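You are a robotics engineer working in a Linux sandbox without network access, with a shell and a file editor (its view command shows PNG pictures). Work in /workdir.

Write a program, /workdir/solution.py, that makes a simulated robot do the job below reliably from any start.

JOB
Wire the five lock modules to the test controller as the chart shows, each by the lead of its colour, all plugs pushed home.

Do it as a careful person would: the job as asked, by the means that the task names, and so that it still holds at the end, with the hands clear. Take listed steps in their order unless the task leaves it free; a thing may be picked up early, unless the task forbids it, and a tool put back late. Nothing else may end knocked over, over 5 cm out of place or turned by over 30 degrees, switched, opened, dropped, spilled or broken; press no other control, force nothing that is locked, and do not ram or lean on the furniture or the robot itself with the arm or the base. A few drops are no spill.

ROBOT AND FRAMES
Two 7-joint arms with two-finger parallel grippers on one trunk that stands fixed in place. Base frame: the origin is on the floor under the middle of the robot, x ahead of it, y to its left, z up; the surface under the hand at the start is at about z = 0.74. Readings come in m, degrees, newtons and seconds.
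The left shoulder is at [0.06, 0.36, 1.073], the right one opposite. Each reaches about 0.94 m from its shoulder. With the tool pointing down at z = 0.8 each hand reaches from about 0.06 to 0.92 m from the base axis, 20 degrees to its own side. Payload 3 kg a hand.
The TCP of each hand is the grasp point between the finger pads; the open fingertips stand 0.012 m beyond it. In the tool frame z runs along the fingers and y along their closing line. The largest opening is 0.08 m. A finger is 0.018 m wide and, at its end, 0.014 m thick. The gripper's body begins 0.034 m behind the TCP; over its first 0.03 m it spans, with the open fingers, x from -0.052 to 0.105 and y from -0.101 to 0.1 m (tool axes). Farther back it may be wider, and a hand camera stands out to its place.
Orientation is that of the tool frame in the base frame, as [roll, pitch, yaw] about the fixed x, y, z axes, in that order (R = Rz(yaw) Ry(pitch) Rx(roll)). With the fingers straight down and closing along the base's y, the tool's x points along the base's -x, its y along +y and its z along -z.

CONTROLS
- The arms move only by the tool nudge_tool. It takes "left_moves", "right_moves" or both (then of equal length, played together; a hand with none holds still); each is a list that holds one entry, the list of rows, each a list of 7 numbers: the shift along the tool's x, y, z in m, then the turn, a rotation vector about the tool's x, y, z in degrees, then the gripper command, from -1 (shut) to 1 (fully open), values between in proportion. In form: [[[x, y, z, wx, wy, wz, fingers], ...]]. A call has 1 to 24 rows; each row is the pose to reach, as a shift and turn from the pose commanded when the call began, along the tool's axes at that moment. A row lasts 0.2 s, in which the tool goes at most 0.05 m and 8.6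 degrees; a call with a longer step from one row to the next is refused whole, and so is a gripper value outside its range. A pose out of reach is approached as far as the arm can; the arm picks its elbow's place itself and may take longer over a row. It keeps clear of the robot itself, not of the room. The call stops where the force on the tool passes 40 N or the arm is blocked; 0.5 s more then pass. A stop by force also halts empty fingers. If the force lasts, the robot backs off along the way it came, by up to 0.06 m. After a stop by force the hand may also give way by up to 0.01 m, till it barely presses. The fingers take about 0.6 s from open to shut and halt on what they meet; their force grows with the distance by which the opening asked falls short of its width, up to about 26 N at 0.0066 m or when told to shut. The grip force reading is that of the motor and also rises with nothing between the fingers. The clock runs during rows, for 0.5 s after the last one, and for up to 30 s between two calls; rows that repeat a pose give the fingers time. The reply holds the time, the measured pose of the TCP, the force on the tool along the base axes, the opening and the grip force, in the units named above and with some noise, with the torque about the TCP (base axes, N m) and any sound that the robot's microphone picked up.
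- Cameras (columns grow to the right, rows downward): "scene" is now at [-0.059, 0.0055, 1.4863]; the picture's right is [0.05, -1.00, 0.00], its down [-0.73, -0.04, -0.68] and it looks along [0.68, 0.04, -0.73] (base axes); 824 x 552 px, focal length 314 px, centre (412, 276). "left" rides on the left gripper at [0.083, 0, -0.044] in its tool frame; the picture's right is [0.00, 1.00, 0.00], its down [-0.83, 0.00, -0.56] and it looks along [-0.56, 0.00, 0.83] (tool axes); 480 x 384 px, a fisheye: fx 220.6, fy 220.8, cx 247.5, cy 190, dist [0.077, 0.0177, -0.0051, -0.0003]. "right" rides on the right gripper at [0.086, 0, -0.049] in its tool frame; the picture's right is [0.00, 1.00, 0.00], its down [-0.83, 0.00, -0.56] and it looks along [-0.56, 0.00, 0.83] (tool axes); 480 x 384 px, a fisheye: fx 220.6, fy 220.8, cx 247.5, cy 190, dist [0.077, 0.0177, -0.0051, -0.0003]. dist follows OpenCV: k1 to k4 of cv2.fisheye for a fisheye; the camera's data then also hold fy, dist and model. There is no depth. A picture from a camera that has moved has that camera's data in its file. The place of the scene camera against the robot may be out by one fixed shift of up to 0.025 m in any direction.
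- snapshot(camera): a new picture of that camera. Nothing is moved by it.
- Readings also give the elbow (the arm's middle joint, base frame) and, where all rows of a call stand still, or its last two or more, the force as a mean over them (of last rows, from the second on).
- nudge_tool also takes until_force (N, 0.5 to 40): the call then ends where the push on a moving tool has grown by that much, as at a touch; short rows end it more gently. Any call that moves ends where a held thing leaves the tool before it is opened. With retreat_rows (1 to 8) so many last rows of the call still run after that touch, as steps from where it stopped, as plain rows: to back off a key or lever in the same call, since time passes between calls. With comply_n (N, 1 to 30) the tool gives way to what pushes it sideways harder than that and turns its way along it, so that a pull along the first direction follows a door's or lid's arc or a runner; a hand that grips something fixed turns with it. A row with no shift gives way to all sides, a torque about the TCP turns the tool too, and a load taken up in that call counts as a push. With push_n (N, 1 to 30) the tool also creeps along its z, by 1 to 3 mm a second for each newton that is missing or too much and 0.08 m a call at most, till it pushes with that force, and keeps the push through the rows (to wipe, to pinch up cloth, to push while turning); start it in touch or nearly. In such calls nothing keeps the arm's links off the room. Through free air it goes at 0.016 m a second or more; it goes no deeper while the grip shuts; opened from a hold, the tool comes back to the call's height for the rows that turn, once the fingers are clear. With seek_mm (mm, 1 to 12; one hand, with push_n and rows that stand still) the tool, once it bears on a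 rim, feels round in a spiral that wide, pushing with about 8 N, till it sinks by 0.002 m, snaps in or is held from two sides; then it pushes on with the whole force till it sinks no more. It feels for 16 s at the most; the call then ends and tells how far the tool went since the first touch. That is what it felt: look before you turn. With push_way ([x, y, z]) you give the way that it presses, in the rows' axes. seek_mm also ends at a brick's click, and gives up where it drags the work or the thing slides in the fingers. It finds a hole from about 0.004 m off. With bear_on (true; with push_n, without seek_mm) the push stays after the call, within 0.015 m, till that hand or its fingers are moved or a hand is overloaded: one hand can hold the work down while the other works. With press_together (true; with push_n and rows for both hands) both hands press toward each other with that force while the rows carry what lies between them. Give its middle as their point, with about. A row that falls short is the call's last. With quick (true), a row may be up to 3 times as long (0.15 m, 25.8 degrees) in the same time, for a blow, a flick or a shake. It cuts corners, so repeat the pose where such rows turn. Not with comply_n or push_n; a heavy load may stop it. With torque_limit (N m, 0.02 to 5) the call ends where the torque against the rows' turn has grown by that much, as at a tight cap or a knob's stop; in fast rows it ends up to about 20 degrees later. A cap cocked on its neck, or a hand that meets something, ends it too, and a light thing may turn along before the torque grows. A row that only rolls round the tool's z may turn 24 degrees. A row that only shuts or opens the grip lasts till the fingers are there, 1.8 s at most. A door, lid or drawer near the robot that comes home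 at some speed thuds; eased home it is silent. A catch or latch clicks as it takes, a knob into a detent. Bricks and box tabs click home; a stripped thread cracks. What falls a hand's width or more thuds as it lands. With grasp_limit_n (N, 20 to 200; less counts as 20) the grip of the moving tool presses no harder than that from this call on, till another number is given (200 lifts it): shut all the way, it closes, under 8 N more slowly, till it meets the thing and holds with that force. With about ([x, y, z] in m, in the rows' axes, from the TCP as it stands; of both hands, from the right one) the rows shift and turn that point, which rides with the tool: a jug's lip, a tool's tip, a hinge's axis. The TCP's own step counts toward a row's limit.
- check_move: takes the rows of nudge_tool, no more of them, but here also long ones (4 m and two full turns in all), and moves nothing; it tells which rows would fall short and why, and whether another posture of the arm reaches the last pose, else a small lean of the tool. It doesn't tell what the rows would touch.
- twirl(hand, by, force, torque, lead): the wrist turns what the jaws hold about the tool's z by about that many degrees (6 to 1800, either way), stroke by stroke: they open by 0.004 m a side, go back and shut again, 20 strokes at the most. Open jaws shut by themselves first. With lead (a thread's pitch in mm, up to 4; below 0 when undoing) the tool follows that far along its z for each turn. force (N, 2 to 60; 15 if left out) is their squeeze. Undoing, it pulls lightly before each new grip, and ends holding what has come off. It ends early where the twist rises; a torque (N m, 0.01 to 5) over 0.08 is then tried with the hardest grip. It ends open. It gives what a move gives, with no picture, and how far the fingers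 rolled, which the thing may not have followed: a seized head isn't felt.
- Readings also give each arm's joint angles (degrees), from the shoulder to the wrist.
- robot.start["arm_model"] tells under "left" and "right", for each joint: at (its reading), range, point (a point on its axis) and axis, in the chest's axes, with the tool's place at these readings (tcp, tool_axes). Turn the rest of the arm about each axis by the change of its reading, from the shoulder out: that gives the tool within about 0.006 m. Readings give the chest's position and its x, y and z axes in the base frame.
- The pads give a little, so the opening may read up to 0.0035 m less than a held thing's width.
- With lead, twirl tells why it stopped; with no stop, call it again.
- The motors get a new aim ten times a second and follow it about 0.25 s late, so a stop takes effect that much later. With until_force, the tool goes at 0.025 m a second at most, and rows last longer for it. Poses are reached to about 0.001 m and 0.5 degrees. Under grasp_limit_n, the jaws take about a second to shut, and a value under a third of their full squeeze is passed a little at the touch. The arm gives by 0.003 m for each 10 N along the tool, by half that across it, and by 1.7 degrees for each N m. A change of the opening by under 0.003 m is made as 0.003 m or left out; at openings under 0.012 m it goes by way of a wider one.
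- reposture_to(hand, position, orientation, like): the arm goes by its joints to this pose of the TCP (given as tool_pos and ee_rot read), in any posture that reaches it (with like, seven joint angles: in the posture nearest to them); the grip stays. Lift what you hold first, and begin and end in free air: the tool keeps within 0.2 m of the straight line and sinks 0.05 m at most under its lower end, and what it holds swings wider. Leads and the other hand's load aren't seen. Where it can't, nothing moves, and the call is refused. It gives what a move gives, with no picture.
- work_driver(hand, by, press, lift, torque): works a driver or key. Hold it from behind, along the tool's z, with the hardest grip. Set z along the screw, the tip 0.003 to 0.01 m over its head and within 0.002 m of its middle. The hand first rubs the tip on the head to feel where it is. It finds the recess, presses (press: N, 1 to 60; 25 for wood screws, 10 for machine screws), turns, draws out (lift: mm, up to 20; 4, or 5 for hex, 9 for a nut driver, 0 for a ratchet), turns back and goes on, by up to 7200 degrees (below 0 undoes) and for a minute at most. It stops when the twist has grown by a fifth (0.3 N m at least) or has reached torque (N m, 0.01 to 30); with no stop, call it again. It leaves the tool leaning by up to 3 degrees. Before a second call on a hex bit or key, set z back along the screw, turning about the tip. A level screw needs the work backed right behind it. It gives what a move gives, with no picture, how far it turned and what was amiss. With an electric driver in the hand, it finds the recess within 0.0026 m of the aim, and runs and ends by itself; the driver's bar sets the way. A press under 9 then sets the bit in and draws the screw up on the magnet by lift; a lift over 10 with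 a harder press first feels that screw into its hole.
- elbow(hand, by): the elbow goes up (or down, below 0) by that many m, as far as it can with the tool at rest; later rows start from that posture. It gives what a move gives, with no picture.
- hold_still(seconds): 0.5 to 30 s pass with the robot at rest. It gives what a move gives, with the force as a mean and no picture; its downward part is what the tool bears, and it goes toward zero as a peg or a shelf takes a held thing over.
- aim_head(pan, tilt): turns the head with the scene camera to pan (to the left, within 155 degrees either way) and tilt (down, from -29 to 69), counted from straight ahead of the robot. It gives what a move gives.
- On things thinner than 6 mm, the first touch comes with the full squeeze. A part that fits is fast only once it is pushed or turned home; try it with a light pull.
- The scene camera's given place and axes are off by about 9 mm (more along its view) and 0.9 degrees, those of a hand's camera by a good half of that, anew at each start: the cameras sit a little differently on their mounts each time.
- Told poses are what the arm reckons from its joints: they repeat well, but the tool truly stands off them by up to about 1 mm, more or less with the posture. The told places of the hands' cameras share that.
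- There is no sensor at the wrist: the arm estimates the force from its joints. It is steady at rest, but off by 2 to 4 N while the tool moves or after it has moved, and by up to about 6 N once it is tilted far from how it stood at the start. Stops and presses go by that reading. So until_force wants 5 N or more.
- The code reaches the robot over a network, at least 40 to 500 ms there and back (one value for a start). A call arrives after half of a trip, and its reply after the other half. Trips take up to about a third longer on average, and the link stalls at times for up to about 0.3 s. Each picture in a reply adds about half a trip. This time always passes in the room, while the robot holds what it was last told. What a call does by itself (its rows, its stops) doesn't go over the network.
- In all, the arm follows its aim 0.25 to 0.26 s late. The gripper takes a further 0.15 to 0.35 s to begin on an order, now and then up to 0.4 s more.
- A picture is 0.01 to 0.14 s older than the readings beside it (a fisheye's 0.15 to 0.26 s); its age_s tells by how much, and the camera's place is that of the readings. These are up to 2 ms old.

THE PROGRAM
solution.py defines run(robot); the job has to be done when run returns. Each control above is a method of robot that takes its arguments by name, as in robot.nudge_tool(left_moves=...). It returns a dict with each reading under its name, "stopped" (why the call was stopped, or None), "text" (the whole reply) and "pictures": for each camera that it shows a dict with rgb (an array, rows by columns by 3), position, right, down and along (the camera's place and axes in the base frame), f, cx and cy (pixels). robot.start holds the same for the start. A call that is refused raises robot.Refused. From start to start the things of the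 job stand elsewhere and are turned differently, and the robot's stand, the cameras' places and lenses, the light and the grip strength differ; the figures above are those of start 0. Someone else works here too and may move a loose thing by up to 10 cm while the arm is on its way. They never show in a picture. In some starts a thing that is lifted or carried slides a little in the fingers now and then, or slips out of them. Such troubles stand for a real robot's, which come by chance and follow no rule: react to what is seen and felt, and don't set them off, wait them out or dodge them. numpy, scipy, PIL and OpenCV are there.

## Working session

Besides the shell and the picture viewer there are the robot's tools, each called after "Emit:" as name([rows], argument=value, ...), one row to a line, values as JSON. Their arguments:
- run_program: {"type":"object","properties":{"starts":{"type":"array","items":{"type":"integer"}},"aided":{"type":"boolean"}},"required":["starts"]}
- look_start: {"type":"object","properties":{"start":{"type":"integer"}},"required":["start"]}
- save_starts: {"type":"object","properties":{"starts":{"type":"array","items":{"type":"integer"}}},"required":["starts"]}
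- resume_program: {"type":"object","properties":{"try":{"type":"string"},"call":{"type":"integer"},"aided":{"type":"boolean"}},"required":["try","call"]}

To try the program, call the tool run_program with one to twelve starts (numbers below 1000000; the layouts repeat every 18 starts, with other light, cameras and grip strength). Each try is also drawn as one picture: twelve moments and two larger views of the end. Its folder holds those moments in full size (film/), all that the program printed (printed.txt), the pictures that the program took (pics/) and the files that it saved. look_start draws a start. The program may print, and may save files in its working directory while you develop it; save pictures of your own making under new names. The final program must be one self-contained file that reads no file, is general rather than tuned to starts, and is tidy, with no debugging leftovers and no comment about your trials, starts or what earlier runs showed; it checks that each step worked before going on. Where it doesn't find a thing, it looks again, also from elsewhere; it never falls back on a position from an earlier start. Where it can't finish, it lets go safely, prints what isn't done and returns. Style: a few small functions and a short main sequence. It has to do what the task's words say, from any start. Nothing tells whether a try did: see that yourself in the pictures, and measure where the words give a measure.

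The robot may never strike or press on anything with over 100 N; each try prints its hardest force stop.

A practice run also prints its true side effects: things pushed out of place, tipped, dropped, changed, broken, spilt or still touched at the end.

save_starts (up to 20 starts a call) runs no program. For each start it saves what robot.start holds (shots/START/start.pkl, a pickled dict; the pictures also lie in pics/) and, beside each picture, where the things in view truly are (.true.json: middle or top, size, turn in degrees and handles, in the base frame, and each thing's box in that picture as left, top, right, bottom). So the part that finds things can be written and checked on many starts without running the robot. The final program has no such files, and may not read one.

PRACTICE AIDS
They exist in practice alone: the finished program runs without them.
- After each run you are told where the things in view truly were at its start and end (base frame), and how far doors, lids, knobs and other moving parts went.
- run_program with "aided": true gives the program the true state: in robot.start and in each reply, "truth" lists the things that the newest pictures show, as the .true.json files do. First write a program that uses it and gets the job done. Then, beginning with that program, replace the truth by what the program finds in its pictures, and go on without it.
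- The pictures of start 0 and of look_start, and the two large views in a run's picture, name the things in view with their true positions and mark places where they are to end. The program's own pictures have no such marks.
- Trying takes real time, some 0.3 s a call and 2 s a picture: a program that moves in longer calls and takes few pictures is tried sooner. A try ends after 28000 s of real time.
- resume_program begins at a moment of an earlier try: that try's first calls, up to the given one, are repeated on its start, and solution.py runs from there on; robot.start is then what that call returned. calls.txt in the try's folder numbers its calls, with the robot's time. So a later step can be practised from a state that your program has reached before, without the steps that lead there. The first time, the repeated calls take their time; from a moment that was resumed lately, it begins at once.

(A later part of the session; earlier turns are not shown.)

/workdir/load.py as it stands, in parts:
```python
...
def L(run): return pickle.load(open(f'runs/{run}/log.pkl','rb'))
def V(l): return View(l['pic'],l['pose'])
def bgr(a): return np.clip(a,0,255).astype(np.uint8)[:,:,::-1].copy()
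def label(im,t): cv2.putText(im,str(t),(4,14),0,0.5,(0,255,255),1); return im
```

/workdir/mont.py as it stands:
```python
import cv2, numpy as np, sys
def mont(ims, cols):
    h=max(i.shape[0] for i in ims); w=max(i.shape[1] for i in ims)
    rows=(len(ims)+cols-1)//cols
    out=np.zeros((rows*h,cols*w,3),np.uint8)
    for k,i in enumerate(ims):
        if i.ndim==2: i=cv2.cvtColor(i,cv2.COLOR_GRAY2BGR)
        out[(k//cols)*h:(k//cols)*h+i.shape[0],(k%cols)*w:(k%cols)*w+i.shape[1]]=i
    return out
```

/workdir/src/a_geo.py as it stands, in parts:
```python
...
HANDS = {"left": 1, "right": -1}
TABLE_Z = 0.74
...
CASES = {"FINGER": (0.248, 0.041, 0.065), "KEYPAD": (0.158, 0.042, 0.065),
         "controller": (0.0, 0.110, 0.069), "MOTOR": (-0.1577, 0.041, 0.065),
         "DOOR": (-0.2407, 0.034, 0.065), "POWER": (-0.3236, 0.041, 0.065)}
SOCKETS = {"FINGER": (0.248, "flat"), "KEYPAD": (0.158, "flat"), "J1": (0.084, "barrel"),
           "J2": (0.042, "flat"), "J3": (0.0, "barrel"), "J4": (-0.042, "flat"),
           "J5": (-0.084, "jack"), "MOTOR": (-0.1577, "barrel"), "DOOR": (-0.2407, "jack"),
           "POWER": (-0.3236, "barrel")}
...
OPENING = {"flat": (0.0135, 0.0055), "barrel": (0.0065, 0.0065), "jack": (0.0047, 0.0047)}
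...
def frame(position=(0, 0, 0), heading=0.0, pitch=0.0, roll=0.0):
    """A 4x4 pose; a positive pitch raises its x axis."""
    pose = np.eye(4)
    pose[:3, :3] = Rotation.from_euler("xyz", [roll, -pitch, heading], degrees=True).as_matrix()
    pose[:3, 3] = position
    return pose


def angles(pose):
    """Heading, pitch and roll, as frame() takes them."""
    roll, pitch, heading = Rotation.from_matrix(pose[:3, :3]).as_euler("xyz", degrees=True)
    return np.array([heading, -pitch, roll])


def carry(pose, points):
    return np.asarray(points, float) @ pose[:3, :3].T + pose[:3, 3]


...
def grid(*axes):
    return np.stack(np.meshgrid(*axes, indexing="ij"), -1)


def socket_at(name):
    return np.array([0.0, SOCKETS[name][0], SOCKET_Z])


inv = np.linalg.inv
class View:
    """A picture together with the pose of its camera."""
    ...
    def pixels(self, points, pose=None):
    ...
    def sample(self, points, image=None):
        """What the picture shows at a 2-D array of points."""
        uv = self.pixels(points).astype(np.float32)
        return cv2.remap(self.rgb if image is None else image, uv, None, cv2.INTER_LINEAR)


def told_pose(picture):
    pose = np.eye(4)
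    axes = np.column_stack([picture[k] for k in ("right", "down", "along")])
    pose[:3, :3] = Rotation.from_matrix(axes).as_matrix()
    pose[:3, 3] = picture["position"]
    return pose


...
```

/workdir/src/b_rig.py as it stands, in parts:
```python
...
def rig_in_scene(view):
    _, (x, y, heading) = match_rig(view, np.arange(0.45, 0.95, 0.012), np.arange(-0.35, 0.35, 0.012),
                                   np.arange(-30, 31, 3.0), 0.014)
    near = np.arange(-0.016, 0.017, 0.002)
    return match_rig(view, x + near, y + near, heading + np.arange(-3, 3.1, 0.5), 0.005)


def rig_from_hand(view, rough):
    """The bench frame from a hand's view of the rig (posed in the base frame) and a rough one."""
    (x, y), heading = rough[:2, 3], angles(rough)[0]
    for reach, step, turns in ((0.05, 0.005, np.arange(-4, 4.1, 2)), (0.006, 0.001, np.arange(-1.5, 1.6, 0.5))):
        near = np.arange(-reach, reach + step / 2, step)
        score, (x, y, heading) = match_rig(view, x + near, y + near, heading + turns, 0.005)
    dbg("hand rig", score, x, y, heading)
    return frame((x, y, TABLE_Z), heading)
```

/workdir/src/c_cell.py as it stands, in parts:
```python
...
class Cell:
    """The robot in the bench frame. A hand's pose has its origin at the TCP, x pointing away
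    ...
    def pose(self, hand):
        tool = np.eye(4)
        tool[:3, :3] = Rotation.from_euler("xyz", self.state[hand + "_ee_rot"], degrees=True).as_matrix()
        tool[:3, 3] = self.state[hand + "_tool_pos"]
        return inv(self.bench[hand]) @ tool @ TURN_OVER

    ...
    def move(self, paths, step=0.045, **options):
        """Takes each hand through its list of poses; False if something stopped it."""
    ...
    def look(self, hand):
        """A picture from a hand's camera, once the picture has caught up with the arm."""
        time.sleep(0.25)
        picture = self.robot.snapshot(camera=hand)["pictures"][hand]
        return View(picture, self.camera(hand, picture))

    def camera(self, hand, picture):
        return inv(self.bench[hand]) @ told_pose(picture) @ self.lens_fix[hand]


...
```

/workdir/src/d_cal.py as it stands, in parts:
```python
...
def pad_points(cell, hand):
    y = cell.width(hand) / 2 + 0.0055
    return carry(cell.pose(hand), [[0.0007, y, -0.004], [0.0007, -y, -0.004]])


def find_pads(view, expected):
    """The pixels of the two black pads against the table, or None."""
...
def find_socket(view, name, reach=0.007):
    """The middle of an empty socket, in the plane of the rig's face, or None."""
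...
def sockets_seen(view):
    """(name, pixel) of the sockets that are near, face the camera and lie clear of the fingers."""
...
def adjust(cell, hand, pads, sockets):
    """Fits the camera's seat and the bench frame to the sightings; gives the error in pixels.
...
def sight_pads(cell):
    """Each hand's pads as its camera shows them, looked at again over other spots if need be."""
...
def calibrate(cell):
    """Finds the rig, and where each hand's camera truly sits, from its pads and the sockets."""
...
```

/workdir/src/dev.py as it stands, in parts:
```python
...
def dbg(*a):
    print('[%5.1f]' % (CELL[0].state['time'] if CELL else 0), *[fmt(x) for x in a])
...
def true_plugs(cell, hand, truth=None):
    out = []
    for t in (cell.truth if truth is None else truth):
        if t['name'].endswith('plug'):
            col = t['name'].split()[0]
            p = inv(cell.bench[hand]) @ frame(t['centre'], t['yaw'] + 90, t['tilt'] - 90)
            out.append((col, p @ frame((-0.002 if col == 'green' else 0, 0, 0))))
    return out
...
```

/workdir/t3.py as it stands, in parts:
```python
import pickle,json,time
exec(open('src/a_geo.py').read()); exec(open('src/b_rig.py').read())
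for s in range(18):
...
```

```bash
cd /workdir && cat src/c_cell.py src/d_cal.py src/dev.py ex7.py load.py
```

```text
# ---------------------------------------------------------------- the robot

TURN_OVER = np.diag([-1.0, 1.0, -1.0, 1.0])


class Cell:
    """The robot in the bench frame. A hand's pose has its origin at the TCP, x pointing away
    from the camera, y along the closing line and z from the fingers up to the wrist."""

    def __init__(self, robot):
        self.robot, self.state = robot, robot.start
        self.bench = {hand: frame((0, 0, TABLE_Z)) for hand in HANDS}
        self.lens_fix = {hand: np.eye(4) for hand in HANDS}
        self.fingers = {hand: 0.08 for hand in HANDS}
        self.sounds = ""

    def pose(self, hand):
        tool = np.eye(4)
        tool[:3, :3] = Rotation.from_euler("xyz", self.state[hand + "_ee_rot"], degrees=True).as_matrix()
        tool[:3, 3] = self.state[hand + "_tool_pos"]
        return inv(self.bench[hand]) @ tool @ TURN_OVER

    def width(self, hand):
        return self.state[hand + "_grip_width"]

    def nudge(self, poses, **options):
        """One call; poses holds each moving hand's rows, as poses relative to the present one."""
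        moves = {}
        for hand, steps in poses.items():
            steps = [TURN_OVER @ step @ TURN_OVER for step in steps]
            moves[hand + "_moves"] = [[[*step[:3, 3].tolist(),
                                        *Rotation.from_matrix(step[:3, :3]).as_rotvec(degrees=True).tolist(),
                                        self.fingers[hand] / 0.04 - 1] for step in steps]]
        self.state = self.robot.nudge_tool(**moves, **options)
        self.sounds += str(self.state.get("heard", ""))
        return not self.state["stopped"]

    def move(self, paths, step=0.045, **options):
        """Takes each hand through its list of poses; False if something stopped it."""
        begin = {hand: self.pose(hand) for hand in paths}
        rows = {hand: rows_along([begin[hand], *path], step) for hand, path in paths.items()}
        count = max(len(r) for r in rows.values())
        rows = {hand: r + r[-1:] * (count - len(r)) for hand, r in rows.items()}
        for k in range(0, count, 24):
            if not self.nudge({h: [inv(begin[h]) @ p for p in r[k:k + 24]] for h, r in rows.items()}, **options):
                return False
            begin = {hand: r[k:k + 24][-1] for hand, r in rows.items()}
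        return True

    def grip(self, hand, opening):
        self.fingers[hand] = opening
        self.nudge({hand: [np.eye(4)]})
        return self.width(hand)

    def look(self, hand):
        """A picture from a hand's camera, once the picture has caught up with the arm."""
        time.sleep(0.25)
        picture = self.robot.snapshot(camera=hand)["pictures"][hand]
        return View(picture, self.camera(hand, picture))

    def camera(self, hand, picture):
        return inv(self.bench[hand]) @ told_pose(picture) @ self.lens_fix[hand]


def rows_along(poses, step):
    """Poses in straight lines through the given ones; the heading never passes through 180."""
    rows = []
    for a, b in zip(poses, poses[1:]):
        shift, turn = b[:3, 3] - a[:3, 3], angles(b) - angles(a)
        count = int(max(np.linalg.norm(shift) / step, np.linalg.norm(turn) / 8.0)) + 1
        rows += [frame(a[:3, 3] + shift * k, *(angles(a) + turn * k)) for k in np.arange(1, count + 1) / count]
    return rows


# ---------------------------------------------------------------- calibration

def pad_points(cell, hand):
    y = cell.width(hand) / 2 + 0.0055
    return carry(cell.pose(hand), [[0.0007, y, -0.004], [0.0007, -y, -0.004]])


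def find_pads(view, expected):
    """The pixels of the two black pads against the table, or None."""
    light = cv2.GaussianBlur(view.rgb.max(2), (0, 0), 0.7)
    found = []
    for u, v in view.pixels(expected).astype(int):
        window = light[v - 55:v + 55, u - 45:u + 45]
        dark = np.percentile(window, 4)
        mask = ndimage.binary_opening(window < dark + 0.33 * (np.median(window) - dark), np.ones((3, 3)))
        blobs, _ = ndimage.label(mask)
        sizes = np.bincount(blobs[mask], minlength=2)
        if not 650 < sizes.max() < 2200:
            return None
        found.append(np.array(ndimage.center_of_mass(blobs == sizes.argmax()))[::-1] + (u - 45, v - 55))
    return np.array(found)


def find_socket(view, name, reach=0.007):
    """The middle of an empty socket, in the plane of the rig's face, or None."""
    res, (width, height) = 0.0002, OPENING[SOCKETS[name][1]]
    points = socket_at(name) + grid([0.0], *(np.arange(-n, n + 1) * res for n in (
        round((reach + width / 2 + 0.002) / res), round((reach + height / 2 + 0.002) / res))))[0]
    light = np.log(view.sample(points).mean(2) + 4)
    model = np.zeros((round(width / res) + 20 | 1, round(height / res) + 20 | 1), np.float32)
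    model[10:-10, 10:-10] = -1
    if SOCKETS[name][1] != "flat":
        model[np.linalg.norm(np.indices(model.shape) - len(model) // 2, axis=0) * res > width / 2] = 0
    match = cv2.matchTemplate(light, cv2.GaussianBlur(model, (0, 0), 2.5), cv2.TM_CCOEFF_NORMED)
    i, j = np.unravel_index(match.argmax(), match.shape)
    if match[i, j] < 0.65 or not (0 < i < match.shape[0] - 1 and 0 < j < match.shape[1] - 1):
        return None
    return points[i + model.shape[0] // 2, j + model.shape[1] // 2]


def sockets_seen(view):
    """(name, pixel) of the sockets that are near, face the camera and lie clear of the fingers."""
    seen = []
    for name in SOCKETS:
        way = socket_at(name) - view.pose[:3, 3]
        if abs(way[1]) < 0.9 * way[0] and view.pixels(socket_at(name))[1] < 232:
            point = find_socket(view, name)
            if point is not None:
                seen.append((name, view.pixels(point)))
    return seen


def adjust(cell, hand, pads, sockets):
    """Fits the camera's seat and the bench frame to the sightings; gives the error in pixels.

    pads is (view, base-frame points, pixels); sockets holds (view, name, pixel).
    """
    def misses(p):
        fix, bench = frame(p[:3], *p[3:6]), frame(p[6:9], p[9])
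        view, points, pixels = pads
        errors = [view.pixels(points, told_pose(view.picture) @ fix) - pixels]
        errors += [v.pixels(carry(bench, socket_at(name)), told_pose(v.picture) @ fix) - pixel
                   for v, name, pixel in sockets]
        priors = [p[:3] / 0.02, p[3:6] / 0.5, (p[6:] - start[6:]) / [1, 1, np.inf, 100], [(p[8] - TABLE_Z) / 0.0012]]
        return np.concatenate([np.vstack(errors).ravel() / 0.5, *priors])

    start = np.concatenate([np.zeros(6), cell.bench[hand][:3, 3], angles(cell.bench[hand])[:1]])
    fit = least_squares(misses, start, loss="soft_l1", f_scale=2.0, x_scale=[0.002] * 3 + [1] * 3 + [0.002] * 3 + [1])
    cell.lens_fix[hand], cell.bench[hand] = frame(fit.x[:3], *fit.x[3:6]), frame(fit.x[6:9], fit.x[9])
    return 0.5 * np.median(np.abs(fit.fun[:-11]))


def sight_pads(cell):
    """Each hand's pads as its camera shows them, looked at again over other spots if need be."""
    pads = {}
    for x, y in ((-0.19, 0.30), (-0.21, 0.38), (-0.17, 0.22)):
        cell.move({hand: [frame((x, side * y, 0.065), 0, -15)] for hand, side in HANDS.items()})
        for hand in HANDS.keys() - pads.keys():
            view, points = cell.look(hand), pad_points(cell, hand)
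            pixels = find_pads(view, points)
            if pixels is not None:
                pads[hand] = view, carry(cell.bench[hand], points), pixels
        if len(pads) == 2:
            return pads
    raise GiveUp("the cameras can't be calibrated")


def calibrate(cell):
    """Finds the rig, and where each hand's camera truly sits, from its pads and the sockets."""
    picture = cell.state["pictures"]["scene"]
    score, (x, y, heading) = rig_in_scene(View(picture, told_pose(picture)))
    dbg("scene", score, x, y, heading)
    cell.bench = {hand: frame((x, y, TABLE_Z), heading) for hand in HANDS}
    pads, sockets = sight_pads(cell), {hand: [] for hand in HANDS}
    far, near = (-0.11, 0.115), (-0.075, 0.075)
    for places in ({"left": (far, 0.14), "right": (far, -0.16)},
                   {"left": (near, 0.02), "right": (near, -0.26)},
                   {"left": (near, 0.21), "right": (near, -0.06)}):
        cell.move({hand: [frame((x, y, z), 0, 15)] for hand, ((x, z), y) in places.items()})
        for hand in HANDS:
            view = cell.look(hand)
            if not sockets[hand]:
                adjust(cell, hand, pads[hand], [])
                cell.bench[hand] = rig_from_hand(View(view.picture, told_pose(view.picture) @ cell.lens_fix[hand]), cell.bench[hand])
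                view.pose = cell.camera(hand, view.picture)
            sockets[hand] += [(view, *seen) for seen in sockets_seen(view)]
            error = adjust(cell, hand, pads[hand], sockets[hand])
            dbg("cal", hand, len(sockets[hand]), error, cell.lens_fix[hand][:3, 3] * 1000, angles(cell.lens_fix[hand]), cell.bench[hand][:3, 3] * 1000, angles(cell.bench[hand])[0])


import pickle, os
LOG = []
CELL = []
def fmt(a):
    if isinstance(a, np.ndarray): return np.array2string(np.round(a, 4 if np.abs(a).max(initial=0) < 1.5 else 1), separator=',', suppress_small=True).replace(' ', '').replace('\n', '')
    if isinstance(a, (float, np.floating)): return '%.4g' % a
    return str(a)
def dbg(*a):
    print('[%5.1f]' % (CELL[0].state['time'] if CELL else 0), *[fmt(x) for x in a])
def hook(cell):
    CELL.append(cell); cell.truth = []
    look = cell.look
    def look2(hand):
        import sys
        view = look(hand)
        f = sys._getframe(1)
        tag = f.f_code.co_name if not f.f_code.co_name.startswith('<') else f.f_back.f_code.co_name
        LOG.append(dict(hand=hand, tag=tag, pic=view.picture, pose=view.pose.copy(), grip=cell.pose(hand), width=cell.width(hand), bench=cell.bench[hand].copy(), time=cell.state['time'], truth=cell.truth))
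        view.k = len(LOG) - 1
        return view
    cell.look = look2
    class Spy:
        def __init__(s, r): s.r = r; s.n = 0
        def __getattr__(s, name):
            a = getattr(s.r, name)
            if not callable(a) or name == 'Refused': return a
            def call(**kw):
                r = a(**kw); s.n += 1
                if name == 'snapshot': cell.truth = r.get('truth', [])
                if r.get('stopped') or r.get('heard'):
                    dbg('   call', s.n, name, str(r.get('stopped'))[:110], r.get('heard', ''), [v for k, v in r.items() if 'first touch' in k])
                return r
            return call
    cell.robot = Spy(cell.robot)
def true_plugs(cell, hand, truth=None):
    out = []
    for t in (cell.truth if truth is None else truth):
        if t['name'].endswith('plug'):
            col = t['name'].split()[0]
            p = inv(cell.bench[hand]) @ frame(t['centre'], t['yaw'] + 90, t['tilt'] - 90)
            out.append((col, p @ frame((-0.002 if col == 'green' else 0, 0, 0))))
    return out
def save_log():
    pickle.dump(LOG, open('log.pkl', 'wb'))

def run(robot):
    cell=Cell(robot); hook(cell); t0=time.time()
    try:
        calibrate(cell)
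        cell.fingers={h:0.0 for h in HANDS}
        cell.move({h:[frame((-0.13,s*0.27,0.21),0,-15)] for h,s in HANDS.items()})
        def survey():
            for h in HANDS: cell.look(h)
        survey()
        P=true_plugs(cell,'left',robot.start['truth']); P=[(c,p) for c,p in P]
        for col in ('white','green'):
            if col=='green' and len(LOG)>0 and int(robot.start['left_tool_pos'][0]*1e4)%2: col='blue'
            tg={h:max([p for c,p in P if c==col],key=lambda p:s*p[1,3]) for h,s in HANDS.items()}
            cell.fingers={h:0.024 for h in HANDS}
            G={}
            for h,s in HANDS.items():
                p=tg[h]; hd=angles(p)[0]
                if p[0,3]>-0.11: G[h]=(frame((*p[:2,3],0),np.clip(wrap(hd-s*90),-10,10)),22)
                else: G[h]=(frame((*p[:2,3],0),hd),12)
            cell.move({h:[g@frame((0.035 if t==12 else 0.0,0,0.085))] for h,(g,t) in G.items()})
            def look():
                for h in HANDS: cell.look(h)
            look()
            cell.move({h:[g@frame((0,0,0.045),0,t)] for h,(g,t) in G.items()})
            def hover():
                for h in HANDS: cell.look(h)
            hover()
            cell.move({h:[g@frame((0,0,0.085),0,t)] for h,(g,t) in G.items()})
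        dbg('wall',time.time()-t0)
    finally:
        save_log()
import pickle,glob,sys
from mont import mont
for f in sorted(glob.glob('src/[a-y]_*.py')): exec(open(f).read())
exec(open('src/dev.py').read())
def L(run): return pickle.load(open(f'runs/{run}/log.pkl','rb'))
def V(l): return View(l['pic'],l['pose'])
def bgr(a): return np.clip(a,0,255).astype(np.uint8)[:,:,::-1].copy()
def label(im,t): cv2.putText(im,str(t),(4,14),0,0.5,(0,255,255),1); return im
```

```bash
cd /workdir && cat mont.py && python3 - <<'E'
exec(open('load.py').read())
ims=[]
for r in ('008_start4','008_start5'):
    g=L(r)
    for k in (2,3,8):
        ims.append(label(bgr(g[k]['pic']['rgb']),f'{r} {k}'))
cv2.imwrite('v/a.png',np.vstack([np.hstack(ims[:3]),np.hstack(ims[3:])]))
print(g[2].keys(), g[2]['pic'].keys())
print(g[2]['truth'][:3])
E
```

```text
import cv2, numpy as np, sys
def mont(ims, cols):
    h=max(i.shape[0] for i in ims); w=max(i.shape[1] for i in ims)
    rows=(len(ims)+cols-1)//cols
    out=np.zeros((rows*h,cols*w,3),np.uint8)
    for k,i in enumerate(ims):
        if i.ndim==2: i=cv2.cvtColor(i,cv2.COLOR_GRAY2BGR)
        out[(k//cols)*h:(k//cols)*h+i.shape[0],(k%cols)*w:(k%cols)*w+i.shape[1]]=i
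    return out
dict_keys(['hand', 'tag', 'pic', 'pose', 'grip', 'width', 'bench', 'time', 'truth']) dict_keys(['position', 'right', 'down', 'along', 'f', 'cx', 'cy', 'fy', 'dist', 'model', 'age_s', 'rgb'])
[{'name': 'white lead', 'centre': [0.6, -0.159, 0.743], 'corners': [[0.619, -0.397, 0.746], [0.576, 0.079, 0.747], [0.576, 0.079, 0.747], [0.619, -0.397, 0.746]], 'top_z': 0.747}, {'name': 'white plug', 'centre': [0.574, 0.1, 0.746], 'size': [0.016, 0.012, 0.047], 'yaw': 5.0, 'tilt': 88, 'foot_top_z': [0.739, 0.753]}, {'name': 'white plug', 'centre': [0.621, -0.418, 0.746], 'size': [0.016, 0.012, 0.047], 'yaw': -175.0, 'tilt': 90, 'foot_top_z': [0.74, 0.752]}]
```

View /workdir/v/a.png

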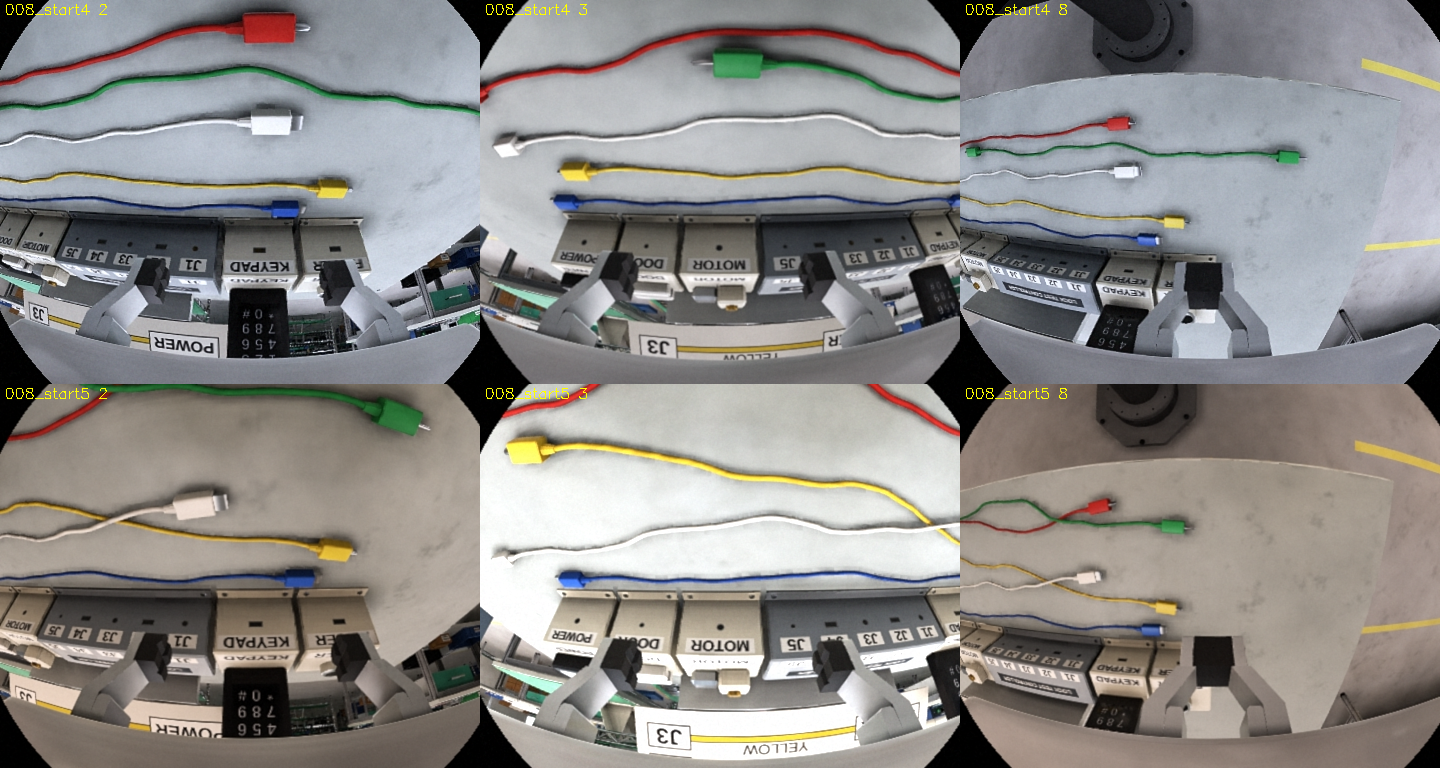

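```bash
cd /workdir && python3 - <<'E'
import json,glob
for s in (4,):
    t=json.load(open(glob.glob(f'shots/{s}/pics/*scene.true.json')[0]))
    t=t if isinstance(t,list) else t.get('things',t)
    for x in t:
        if not x['name'].endswith(('plug','lead')): print(x)
E
```

```text
{'name': 'wiring chart', 'centre': [0.795, -0.048, 0.923], 'size': [0.42, 0.17, 0.365], 'yaw': -88.0, 'tilt': 0, 'foot_top_z': [0.74, 1.105], 'box': [338, 89, 499, 233]}
```

```bash
cd /workdir && python3 - <<'E'
exec(open('load.py').read())
class FakeRobot: start={}
ims=[]
for r in ('008_start4','008_start5','008_start14','008_start16'):
    g=L(r)
    print(r,[ (l['hand'][0],np.round(l['bench'][:3,3],3).tolist(),round(angles(l['bench'])[0],1)) for l in (g[0],g[4],g[5],g[8],g[9])])
E
cat runs/008_start4/printed.txt | head -30; ls runs/008_start4
```

```text
008_start4 [('r', [0.576, 0.042, 0.74], np.float64(0.0)), ('l', [0.575, 0.051, 0.74], np.float64(1.5)), ('r', [0.594, 0.037, 0.74], np.float64(-1.5)), ('l', [0.585, 0.044, 0.74], np.float64(1.5)), ('r', [0.599, 0.038, 0.74], np.float64(-1.5))]
008_start5 [('l', [0.696, -0.002, 0.74], np.float64(-0.5)), ('l', [0.687, -0.013, 0.74], np.float64(5.0)), ('r', [0.691, -0.009, 0.74], np.float64(-4.0)), ('l', [0.667, 0.001, 0.74], np.float64(-0.5)), ('r', [0.697, -0.01, 0.74], np.float64(-0.5))]
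008_start14 [('l', [0.57, -0.022, 0.74], np.float64(-0.5)), ('l', [0.585, -0.008, 0.74], np.float64(5.0)), ('r', [0.587, -0.015, 0.74], np.float64(-0.5)), ('l', [0.589, -0.005, 0.74], np.float64(5.0)), ('r', [0.595, -0.011, 0.74], np.float64(1.0))]
008_start16 [('l', [0.724, 0.062, 0.74], np.float64(1.0)), ('l', [0.7, 0.036, 0.74], np.float64(4.4)), ('r', [0.691, 0.036, 0.74], np.float64(0.4)), ('l', [0.7, 0.036, 0.74], np.float64(4.4)), ('r', [0.691, 0.036, 0.74], np.float64(0.4))]
[  0.0] scene 0.7031 0.576 0.042 0
[  9.7] hand rig 0.3074 0.575 0.051 1.5
[  9.7] cal left 0 0.1598 [3.3,-1.8,-9.6] [1.3515,-0.3764,-0.0008] [575.,51.,740.] 1.5
[  9.7] hand rig 0.2869 0.594 0.037 -1.5
[  9.7] cal right 0 0.05516 [4.8,2.3,-0.7] [0.3342,-0.142,-0.0026] [594.,37.,740.] -1.5
[ 14.3] hand rig 0.3348 0.631 0.055 5.5
[ 14.3] cal left 0 0.1598 [3.3,-1.8,-9.6] [1.3515,-0.3764,-0.0008] [631.,55.,740.] 5.5
[ 14.3] hand rig 0.2618 0.578 0.032 3.5
[ 14.3] cal right 0 0.05516 [4.8,2.3,-0.7] [0.3342,-0.142,-0.0026] [578.,32.,740.] 3.5
[ 19.2] hand rig 0.2005 0.585 0.044 1.5
[ 19.2] cal left 0 0.1598 [3.3,-1.8,-9.6] [1.3515,-0.3764,-0.0008] [585.,44.,740.] 1.5
[ 19.2] hand rig 0.3062 0.599 0.038 -1.5
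[ 19.2] cal right 0 0.05516 [4.8,2.3,-0.7] [0.3342,-0.142,-0.0026] [599.,38.,740.] -1.5
[ 44.4] wall 61.3
calls.txt
film
film.png
log.pkl
pics
printed.txt
solution.py
```

```bash
cd /workdir && cat > t5.py <<'E'
exec(open('load.py').read())
def face_pattern(step=0.003):
    rows=[]
    for y in np.arange(-0.39,0.32,step):
        case=next((n for n,(mid,half,_) in CASES.items() if abs(y-mid)<half),None)
        beside=not -0.366<y<0.29
        label=case=='controller' and abs((y+0.021)%0.042-0.021)<0.015
        rows+=[(-0.016,y,0,0.8,0)]
        if beside:
            rows+=[(x,y,0,0.8,0) for x in (-0.005,0.005,0.015,0.025)]
            continue
        front,warm={None:(0.1,0),'controller':(0.3,-1)}.get(case,(0.5,1))
        rows+=[(0,y,z,front,warm) for z in (0.008,0.018,0.027,0.043)]
        hole=any(abs(y-sy)<OPENING[k][0]/2 for sy,k in SOCKETS.values())
        rows+=[(0,y,0.035,*((0.0,0) if hole else (front,warm)))]
        rows+=[(0,y,z,*((0.6,0) if label else (front,warm))) for z in (0.051,0.059)]
    rows=np.array(rows); return rows[:,:3],rows[:,3:]
def match_face(view,xs,ys,hs,blur):
    points,wanted=face_pattern()
    centre=carry(frame((np.mean(xs),np.mean(ys),TABLE_Z),np.mean(hs)),points)
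    way=centre-view.pose[:3,3]
    keep=np.abs(way[:,1])<1.1*np.hypot(way[:,0],way[:,2])
    points,wanted=points[keep],wanted[keep]
    rgb=cv2.GaussianBlur(view.rgb,(0,0),blur)+8
    warmth=np.log(rgb[...,0]/rgb[...,2])
    looks=np.dstack([np.log(rgb.mean(2)),np.clip(warmth-np.median(warmth[60:200,100:400]),-0.25,0.25)])
    wanted=(wanted-wanted.mean(0))/wanted.std(0)
    shifts=grid(xs,ys,[TABLE_Z]).reshape(-1,1,3)
    best=(-1,None)
    for h in hs:
        seen=view.sample(shifts+carry(frame(heading=h),points),looks)
        seen-=seen.mean(1,keepdims=True)
        sc=((seen*wanted).mean(1)/(seen.std(1)+0.02))
        score=sc.mean(1); k=score.argmax()
        best=max(best,(score[k],(*shifts[k,0,:2],h),sc[k]),key=lambda b:b[0])
    return best
ims=[]
for r in ('008_start4','008_start5','008_start14','008_start16'):
    g=L(r)
    for hand in HANDS:
        p=[l for l in g[:2] if l['hand']==hand][0]
        class C: pass
        c=C(); c.bench={hand:p['bench']}; c.lens_fix={}
        c.width=lambda h:p['width']; c.pose=lambda h:p['grip']
        v=V(p); pts=pad_points(c,hand); px=find_pads(v,pts)
        adjust(c,hand,(v,carry(p['bench'],pts),px),[])
        l=[l for l in g[2:4] if l['hand']==hand][0]
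        view=View(l['pic'],told_pose(l['pic'])@c.lens_fix[hand])
        (x,y),h=p['bench'][:2,3],angles(p['bench'])[0]
        t0=time.time()
        for reach,step,turns,blur in ((0.05,0.004,np.arange(-3,3.1,1.5),1.5),(0.006,0.001,np.arange(-1.5,1.6,0.5),0.7)):
            near=np.arange(-reach,reach+step/2,step)
            score,(x,y,h),sc=match_face(view,x+near,y+near,h+turns,blur)
        print(r,hand,round(score,2),np.round(sc,2),round(x,3),round(y,3),h,round(time.time()-t0,1))
        b=frame((x,y,TABLE_Z),h); view.pose=inv(b)@view.pose
        pts=grid([0.],np.arange(0.33,-0.40,-0.0006),np.arange(0.075,-0.012,-0.0006))[0].transpose(1,0,2)
        im=bgr(view.sample(pts))
        for sy,k in SOCKETS.values(): cv2.circle(im,(int((0.33-sy)/0.0006),int(0.04/0.0006)),14,(0,255,0),1)
        ims.append(im)
cv2.imwrite('v/a.png',np.vstack(ims))
E
python3 t5.py
```

```text
008_start4 left 0.62 [0.54 0.7 ] 0.581 0.046 0.0 1.0
008_start4 right 0.62 [0.57 0.68] 0.591 0.036 -0.5 1.0
008_start5 left 0.66 [0.63 0.69] 0.691 -0.013 -0.5 0.9
008_start5 right 0.68 [0.65 0.71] 0.692 -0.012 0.5 1.0
008_start14 left 0.67 [0.62 0.72] 0.581 -0.006 4.0 0.9
008_start14 right 0.66 [0.58 0.74] 0.592 -0.014 -2.5 1.0
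008_start16 left 0.71 [0.66 0.75] 0.694 0.038 -0.5 0.8
008_start16 right 0.68 [0.65 0.7 ] 0.679 0.04 1.5 0.9
```

View /workdir/v/a.png

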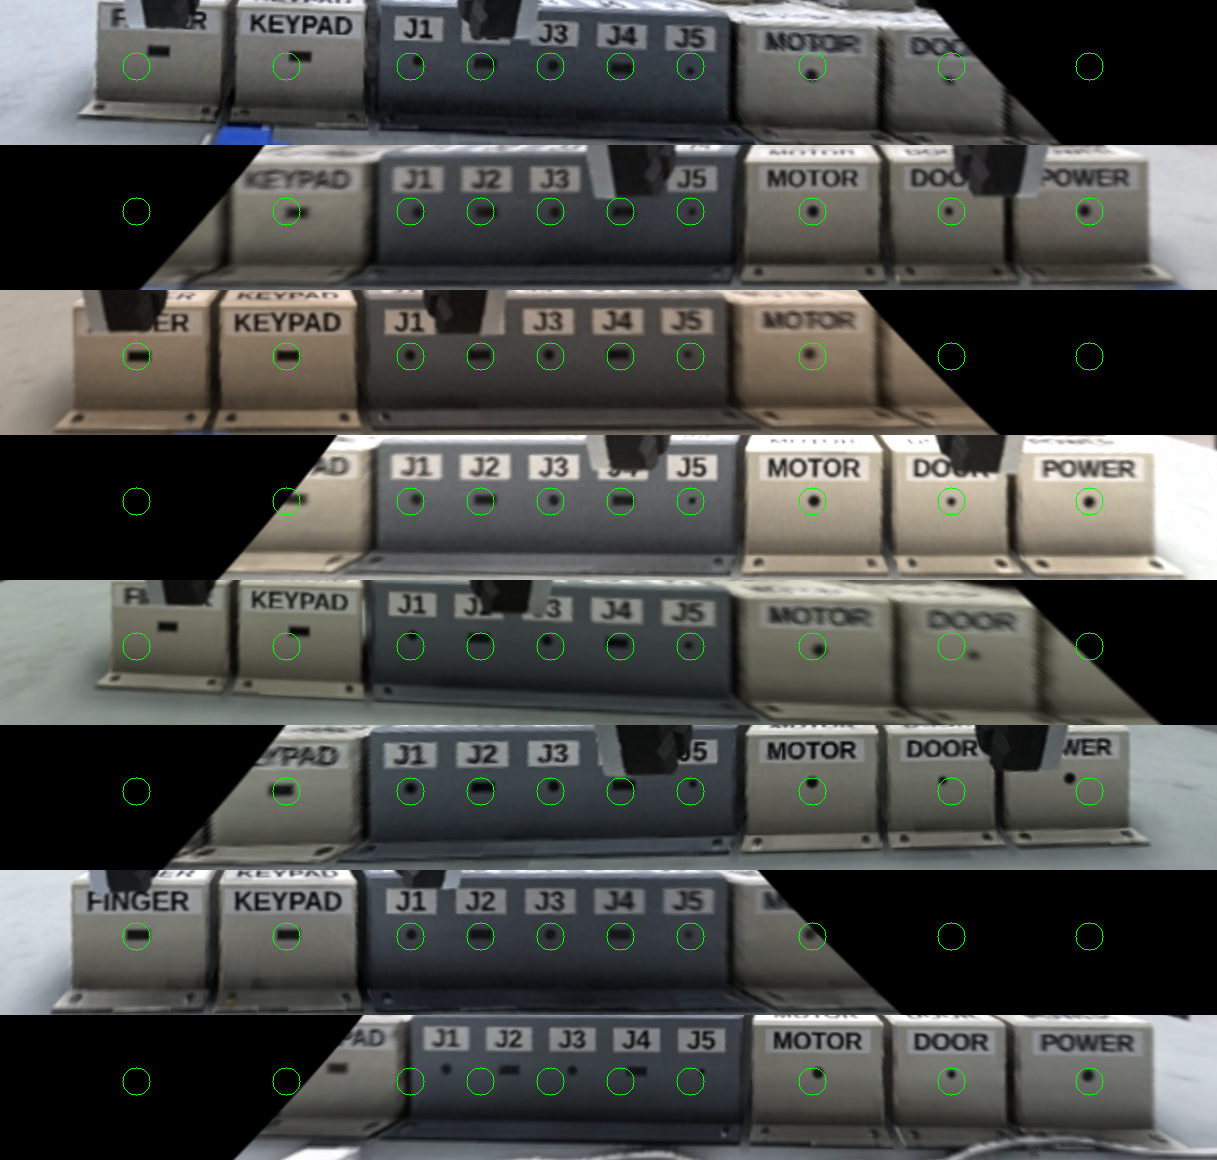

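```bash
cd /workdir && cat > t5.py <<'E'
exec(open('load.py').read())
def match_sockets(view,rough,reach=0.05):
    light=np.log(cv2.GaussianBlur(view.rgb.mean(2),(0,0),0.6)+4)
    ring=np.array([(0,0,0),(0,.010,0),(0,-.010,0)]+[(0,y,z) for y in (-.007,0,.007) for z in (-.007,.007)])
    eye=carry(inv(rough),view.pose[:3,3])
    points=np.array([socket_at(n)+ring for n in SOCKETS if abs(SOCKETS[n][0]-eye[1])<-0.95*eye[0]])
    near=np.arange(-reach,reach,0.0015)
    shifts=grid(near,near,[0]).reshape(-1,1,3)
    res=[]
    for h in np.arange(-4,4.1,0.5):
        turn=rough@frame((0,eye[1],0),h)@frame((0,-eye[1],0))
        seen=view.sample(carry(turn,points.reshape(-1,3)+shifts),light).reshape(len(shifts),len(points),-1)
        sc=np.clip(np.min(seen[...,1:],-1)-seen[...,0],0,0.25)/0.25
        score=sc.mean(1); k=score.argmax()
        res.append((score[k],turn@frame(shifts[k,0]),sc[k]))
        far=np.linalg.norm(shifts[:,0]-shifts[k,0],axis=1)>0.008
        res[-1]+=(score[far].max(),)
    return max(res,key=lambda b:b[0])
ims=[]
for r in ('008_start4','008_start5','008_start14','008_start16'):
    g=L(r)
    for hand in HANDS:
        p=[l for l in g[:2] if l['hand']==hand][0]
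        class C: pass
        c=C(); c.bench={hand:p['bench']}; c.lens_fix={}
        c.width=lambda h:p['width']; c.pose=lambda h:p['grip']
        v=V(p); pts=pad_points(c,hand); px=find_pads(v,pts)
        adjust(c,hand,(v,carry(p['bench'],pts),px),[])
        l=[l for l in g[2:4] if l['hand']==hand][0]
        view=View(l['pic'],told_pose(l['pic'])@c.lens_fix[hand])
        t0=time.time()
        score,b,sc,second=match_sockets(view,p['bench'])
        print(r,hand,round(score,2),round(second,2),np.round(sc,1),np.round(b[:2,3],3),round(angles(b)[0],1),round(time.time()-t0,1))
        view.pose=inv(b)@view.pose
        pts=grid([0.],np.arange(0.33,-0.40,-0.0008),np.arange(0.065,0.0,-0.0008))[0].transpose(1,0,2)
        im=bgr(view.sample(pts))
        for sy,k in SOCKETS.values(): cv2.circle(im,(int((0.33-sy)/0.0008),int(0.03/0.0008)),11,(0,255,0),1)
        ims.append(im)
cv2.imwrite('v/a.png',np.vstack(ims))
E
python3 t5.py
```

```text
008_start4 left 1.0 0.5 [1. 1. 1. 1. 1. 1.] [0.582 0.042] -4.0 0.5
008_start4 right 1.0 0.6 [1. 1. 1. 1. 1. 1.] [0.596 0.037] -1.5 0.5
008_start5 left 1.0 0.57 [1. 1. 1. 1. 1. 1.] [ 0.69  -0.013] -2.0 0.4
008_start5 right 1.0 0.6 [1. 1. 1. 1. 1. 1.] [ 0.697 -0.012] -1.0 0.4
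008_start14 left 1.0 0.67 [1. 1. 1. 1. 1. 1.] [ 0.585 -0.007] -3.0 0.4
008_start14 right 1.0 0.5 [1. 1. 1. 1. 1. 1.] [ 0.601 -0.012] -2.0 0.4
008_start16 left 1.0 0.5 [1. 1. 1. 1. 1. 1.] [0.694 0.037] -2.0 0.4
008_start16 right 1.0 0.62 [1. 1. 1. 1. 1. 1. 1.] [0.693 0.036] -0.5 0.5
```

View /workdir/v/a.png

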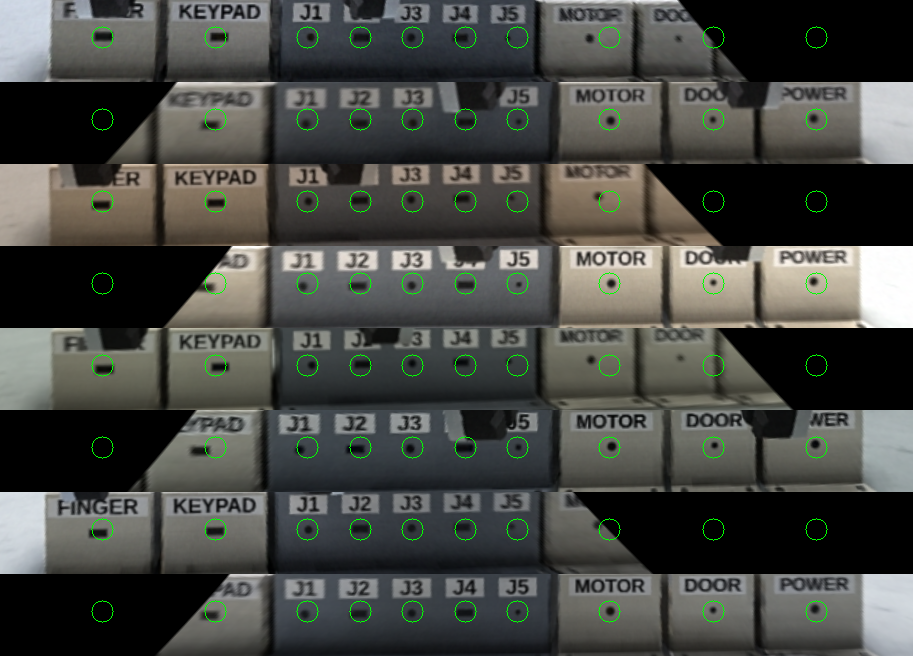

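```bash
cd /workdir && python3 - <<'E'
s=open('src/b_rig.py').read()
i=s.index('def rig_from_hand')
s=s[:i]+'''def rig_from_hand(view):
    """The shift and turn of the bench frame that puts the near sockets on dark spots, or None."""
    light, eye = np.log(cv2.GaussianBlur(view.rgb.mean(2), (0, 0), 0.6) + 4), view.pose[:3, 3]
    ring = [(0, 0, 0), (0, 0.01, 0), (0, -0.01, 0), *grid([0], [-0.007, 0, 0.007], [-0.007, 0.007]).reshape(-1, 3)]
    points = np.array([socket_at(name) + ring for name in SOCKETS if faces(view, name)])
    shifts = grid(np.arange(-0.055, 0.055, 0.0015), np.arange(-0.055, 0.055, 0.0015), [0]).reshape(-1, 1, 3)
    best, found = 0.55, None
    for heading in np.arange(-4, 4.1, 0.5):
        turn = frame((0, eye[1], 0), heading) @ frame((0, -eye[1], 0))
        seen = view.sample(carry(turn, points.reshape(-1, 3) + shifts), light).reshape(len(shifts), len(points), -1)
        score = np.tanh(np.maximum(seen[..., 1:].min(2) - seen[..., 0], 0) / 0.35).mean(1)
        if score.max() > best:
            best, found = score.max(), turn @ frame(shifts[score.argmax(), 0])
    dbg("hand rig", best)
    return found


def faces(view, name):
    way = socket_at(name) - view.pose[:3, 3]
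    return abs(way[1]) < 0.95 * way[0]
'''
open('src/b_rig.py','w').write(s)
s=open('src/d_cal.py').read()
i=s.index('def sockets_seen'); j=s.index('def adjust')
s=s[:i]+'''def sockets_seen(view):
    """(view, name, pixel) of the empty sockets that are near and face the camera."""
    points = {name: find_socket(view, name) for name in SOCKETS if faces(view, name)}
    return [(view, name, view.pixels(point)) for name, point in points.items() if point is not None]


'''+s[j:]
i=s.index('def calibrate')
s=s[:i]+'''def calibrate(cell):
    """Finds the rig, and where each hand's camera truly sits, from its pads and the sockets."""
    picture = cell.state["pictures"]["scene"]
    score, (x, y, heading) = rig_in_scene(View(picture, told_pose(picture)))
    dbg("scene", score, x, y, heading)
    cell.bench = {hand: frame((x, y, TABLE_Z), heading) for hand in HANDS}
    pads, sockets = sight_pads(cell), {hand: [] for hand in HANDS}
    for hand in HANDS:
        adjust(cell, hand, pads[hand], [])
    for x, z, *ys in ((-0.11, 0.115, 0.14, -0.16), (-0.065, 0.075, 0.02, -0.26), (-0.065, 0.075, 0.21, -0.06)):
        cell.move({hand: [frame((x, y, z), 0, 27)] for hand, y in zip(HANDS, ys)})
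        for hand in HANDS:
            view = cell.look(hand)
            if not sockets[hand]:
                correction = rig_from_hand(view)
                if correction is None:
                    continue
                cell.bench[hand] = cell.bench[hand] @ correction
                view.pose = cell.camera(hand, view.picture)
            sockets[hand] += sockets_seen(view)
            error = adjust(cell, hand, pads[hand], sockets[hand])
            dbg("cal", hand, len(sockets[hand]), error, cell.lens_fix[hand][:3, 3] * 1000, angles(cell.lens_fix[hand]), cell.bench[hand][:3, 3] * 1000, angles(cell.bench[hand])[0])
'''
open('src/d_cal.py','w').write(s)
E
cat > replay.py <<'E'
exec(open('load.py').read())
def recal(r):
    g=L(r); c=Cell.__new__(Cell); c.bench={}; c.lens_fix={}
    for hand in HANDS:
        p=[l for l in g[:2] if l['hand']==hand][0]
        c.bench[hand]=p['bench']; c.width=lambda h:p['width']; c.pose=lambda h:p['grip']
        v=V(p); pts=pad_points(c,hand); px=find_pads(v,pts); pads=(v,carry(p['bench'],pts),px)
        adjust(c,hand,pads,[]); S=[]
        for l in [l for l in g[2:8] if l['hand']==hand]:
            view=View(l['pic'],c.camera(hand,l['pic']))
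            if not S:
                c.bench[hand]=c.bench[hand]@rig_from_hand(view); view.pose=c.camera(hand,l['pic'])
            S+=sockets_seen(view); e=adjust(c,hand,pads,S)
            dbg(r,hand,len(S),e,c.lens_fix[hand][:3,3]*1000,angles(c.lens_fix[hand]),c.bench[hand][:3,3]*1000,angles(c.bench[hand])[0])
    for l in g:
        h=l['hand']; l['grip']=inv(c.bench[h])@l['bench']@l['grip']; l['bench']=c.bench[h]; l['pose']=c.camera(h,l['pic'])
    pickle.dump(g,open(f'runs/{r}/log2.pkl','wb'))
for r in ('008_start4','008_start5','008_start14','008_start16'): recal(r)
E
python3 replay.py
```

```text
[  0.0] hand rig 0.9875
[  0.0] 008_start4 left 7 0.2555 [5.2,-1.6,-9.6] [0.6865,0.7861,0.0233] [588.3,36.7,739.9] -1.938
[  0.0] 008_start4 left 12 0.1792 [2.3,-3.5,-9.] [-0.4316,-0.1119,-0.6111] [592.5,39.,741.4] -0.1558
[  0.0] 008_start4 left 15 0.2215 [2.5,-2.9,-9.2] [-0.4848,-0.0185,-0.3394] [592.3,38.6,741.1] 0.03876
[  0.0] hand rig 0.9649
[  0.0] 008_start4 right 7 0.03463 [4.4,1.8,-0.5] [0.3306,-0.3184,-0.3426] [595.1,36.4,739.1] -0.3808
[  0.0] 008_start4 right 10 0.05247 [3.6,1.6,-0.5] [0.1123,-0.6738,-0.4221] [594.4,37.4,739.3] -0.04178
[  0.0] 008_start4 right 15 0.05643 [3.7,1.4,-0.4] [0.1698,-0.6149,-0.5195] [594.8,37.3,739.5] -0.1445
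[  0.0] hand rig 0.9976
[  0.0] 008_start5 left 6 0.04852 [-2.,4.1,-1.8] [-0.1597,-0.0878,0.0104] [693.1,-13.2,740.] -0.285
[  0.0] 008_start5 left 13 0.08056 [-2.4,3.7,-1.6] [-0.2402,-0.2592,-0.239] [693.9,-12.9,740.5] -0.1268
[  0.0] 008_start5 left 16 0.06142 [-2.5,3.7,-1.6] [-0.2578,-0.3121,-0.2089] [694.,-12.7,740.4] -0.1005
[  0.0] hand rig 0.9958
[  0.0] 008_start5 right 6 0.05188 [0.6,2.1,6.2] [-0.3401,0.2202,-0.0403] [694.5,-12.6,739.9] 0.185
[  0.0] 008_start5 right 9 0.0667 [1.1,2.3,6.1] [-0.1953,0.4137,0.0868] [694.9,-13.,739.6] -0.05704
[  0.0] 008_start5 right 13 0.09075 [0.8,2.4,6.1] [-0.2481,0.3039,0.169] [694.6,-12.7,739.4] 0.0008007
[  0.0] hand rig 0.9993
[  0.0] 008_start14 left 7 0.05172 [-0.1,-5.,-7.7] [0.2452,0.1104,-0.255] [593.4,-11.5,739.4] -0.1756
[  0.0] 008_start14 left 14 0.04855 [-0.2,-5.1,-7.7] [0.151,0.1009,-0.2636] [593.7,-11.5,739.5] -0.009234
[  0.0] 008_start14 left 18 0.0449 [-0.2,-5.,-7.7] [0.1397,0.119,-0.2274] [593.7,-11.6,739.4] 0.004912
[  0.0] hand rig 0.996
[  0.0] 008_start14 right 7 0.02158 [2.3,2.3,2.7] [-0.217,0.2256,0.253] [596.4,-13.,740.6] -0.5047
[  0.0] 008_start14 right 9 0.06664 [1.6,2.1,2.8] [-0.3921,-0.0382,0.1464] [595.8,-12.2,740.9] -0.2146
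[  0.0] 008_start14 right 13 0.09571 [1.2,2.4,2.6] [-0.5288,-0.2231,0.3222] [594.7,-11.8,740.5] 0.004477
[  0.0] hand rig 0.9898
[  0.0] 008_start16 left 5 0.04495 [0.1,4.5,0.2] [-0.2036,0.1551,0.2193] [694.4,37.1,740.9] -0.3471
[  0.0] 008_start16 left 11 0.1585 [-0.1,4.2,0.4] [-0.3619,0.1193,0.0009] [694.7,37.2,741.7] -0.2277
[  0.0] 008_start16 left 15 0.1111 [-0.,4.1,0.4] [-0.3501,0.1654,-0.0617] [694.8,37.1,741.8] -0.2579
[  0.0] hand rig 0.9831
[  0.0] 008_start16 right 5 0.04815 [2.1,-4.1,-1.5] [0.1807,-0.2264,0.0472] [690.7,36.3,740.2] 0.4244
[  0.0] 008_start16 right 8 0.08794 [2.5,-3.9,-1.6] [0.4,-0.1128,0.1746] [691.1,36.4,740.3] 0.05199
[  0.0] 008_start16 right 12 0.08596 [2.4,-4.,-1.6] [0.3974,-0.176,0.1134] [691.4,36.6,740.2] 0.01763
```

```bash
cd /workdir && cat >> load.py <<'E'

def L2(run): return pickle.load(open(f'runs/{run}/log2.pkl','rb'))
def TP(l):
    class C: bench={l['hand']:l['bench']}
    return true_plugs(C,l['hand'],l['truth'])
E
cat > t6.py <<'E'
exec(open('load.py').read())
ims=[]
for r in ('008_start4','008_start5','008_start14','008_start16'):
    g=L2(r)
    row=[]
    for k in (8,9):
        l=g[k]; v=V(l); s=HANDS[l['hand']]
        pts=grid(np.arange(0.02,-0.32,-0.001),np.arange(0.5,-0.05,-0.001) if s>0 else np.arange(0.05,-0.5,-0.001),[0.012])[:,:,0]
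        row.append(bgr(v.sample(pts)))
    ims.append(np.hstack(row))
cv2.imwrite('v/a.png',np.vstack(ims))
E
python3 t6.py
```

```text
(no output)
```

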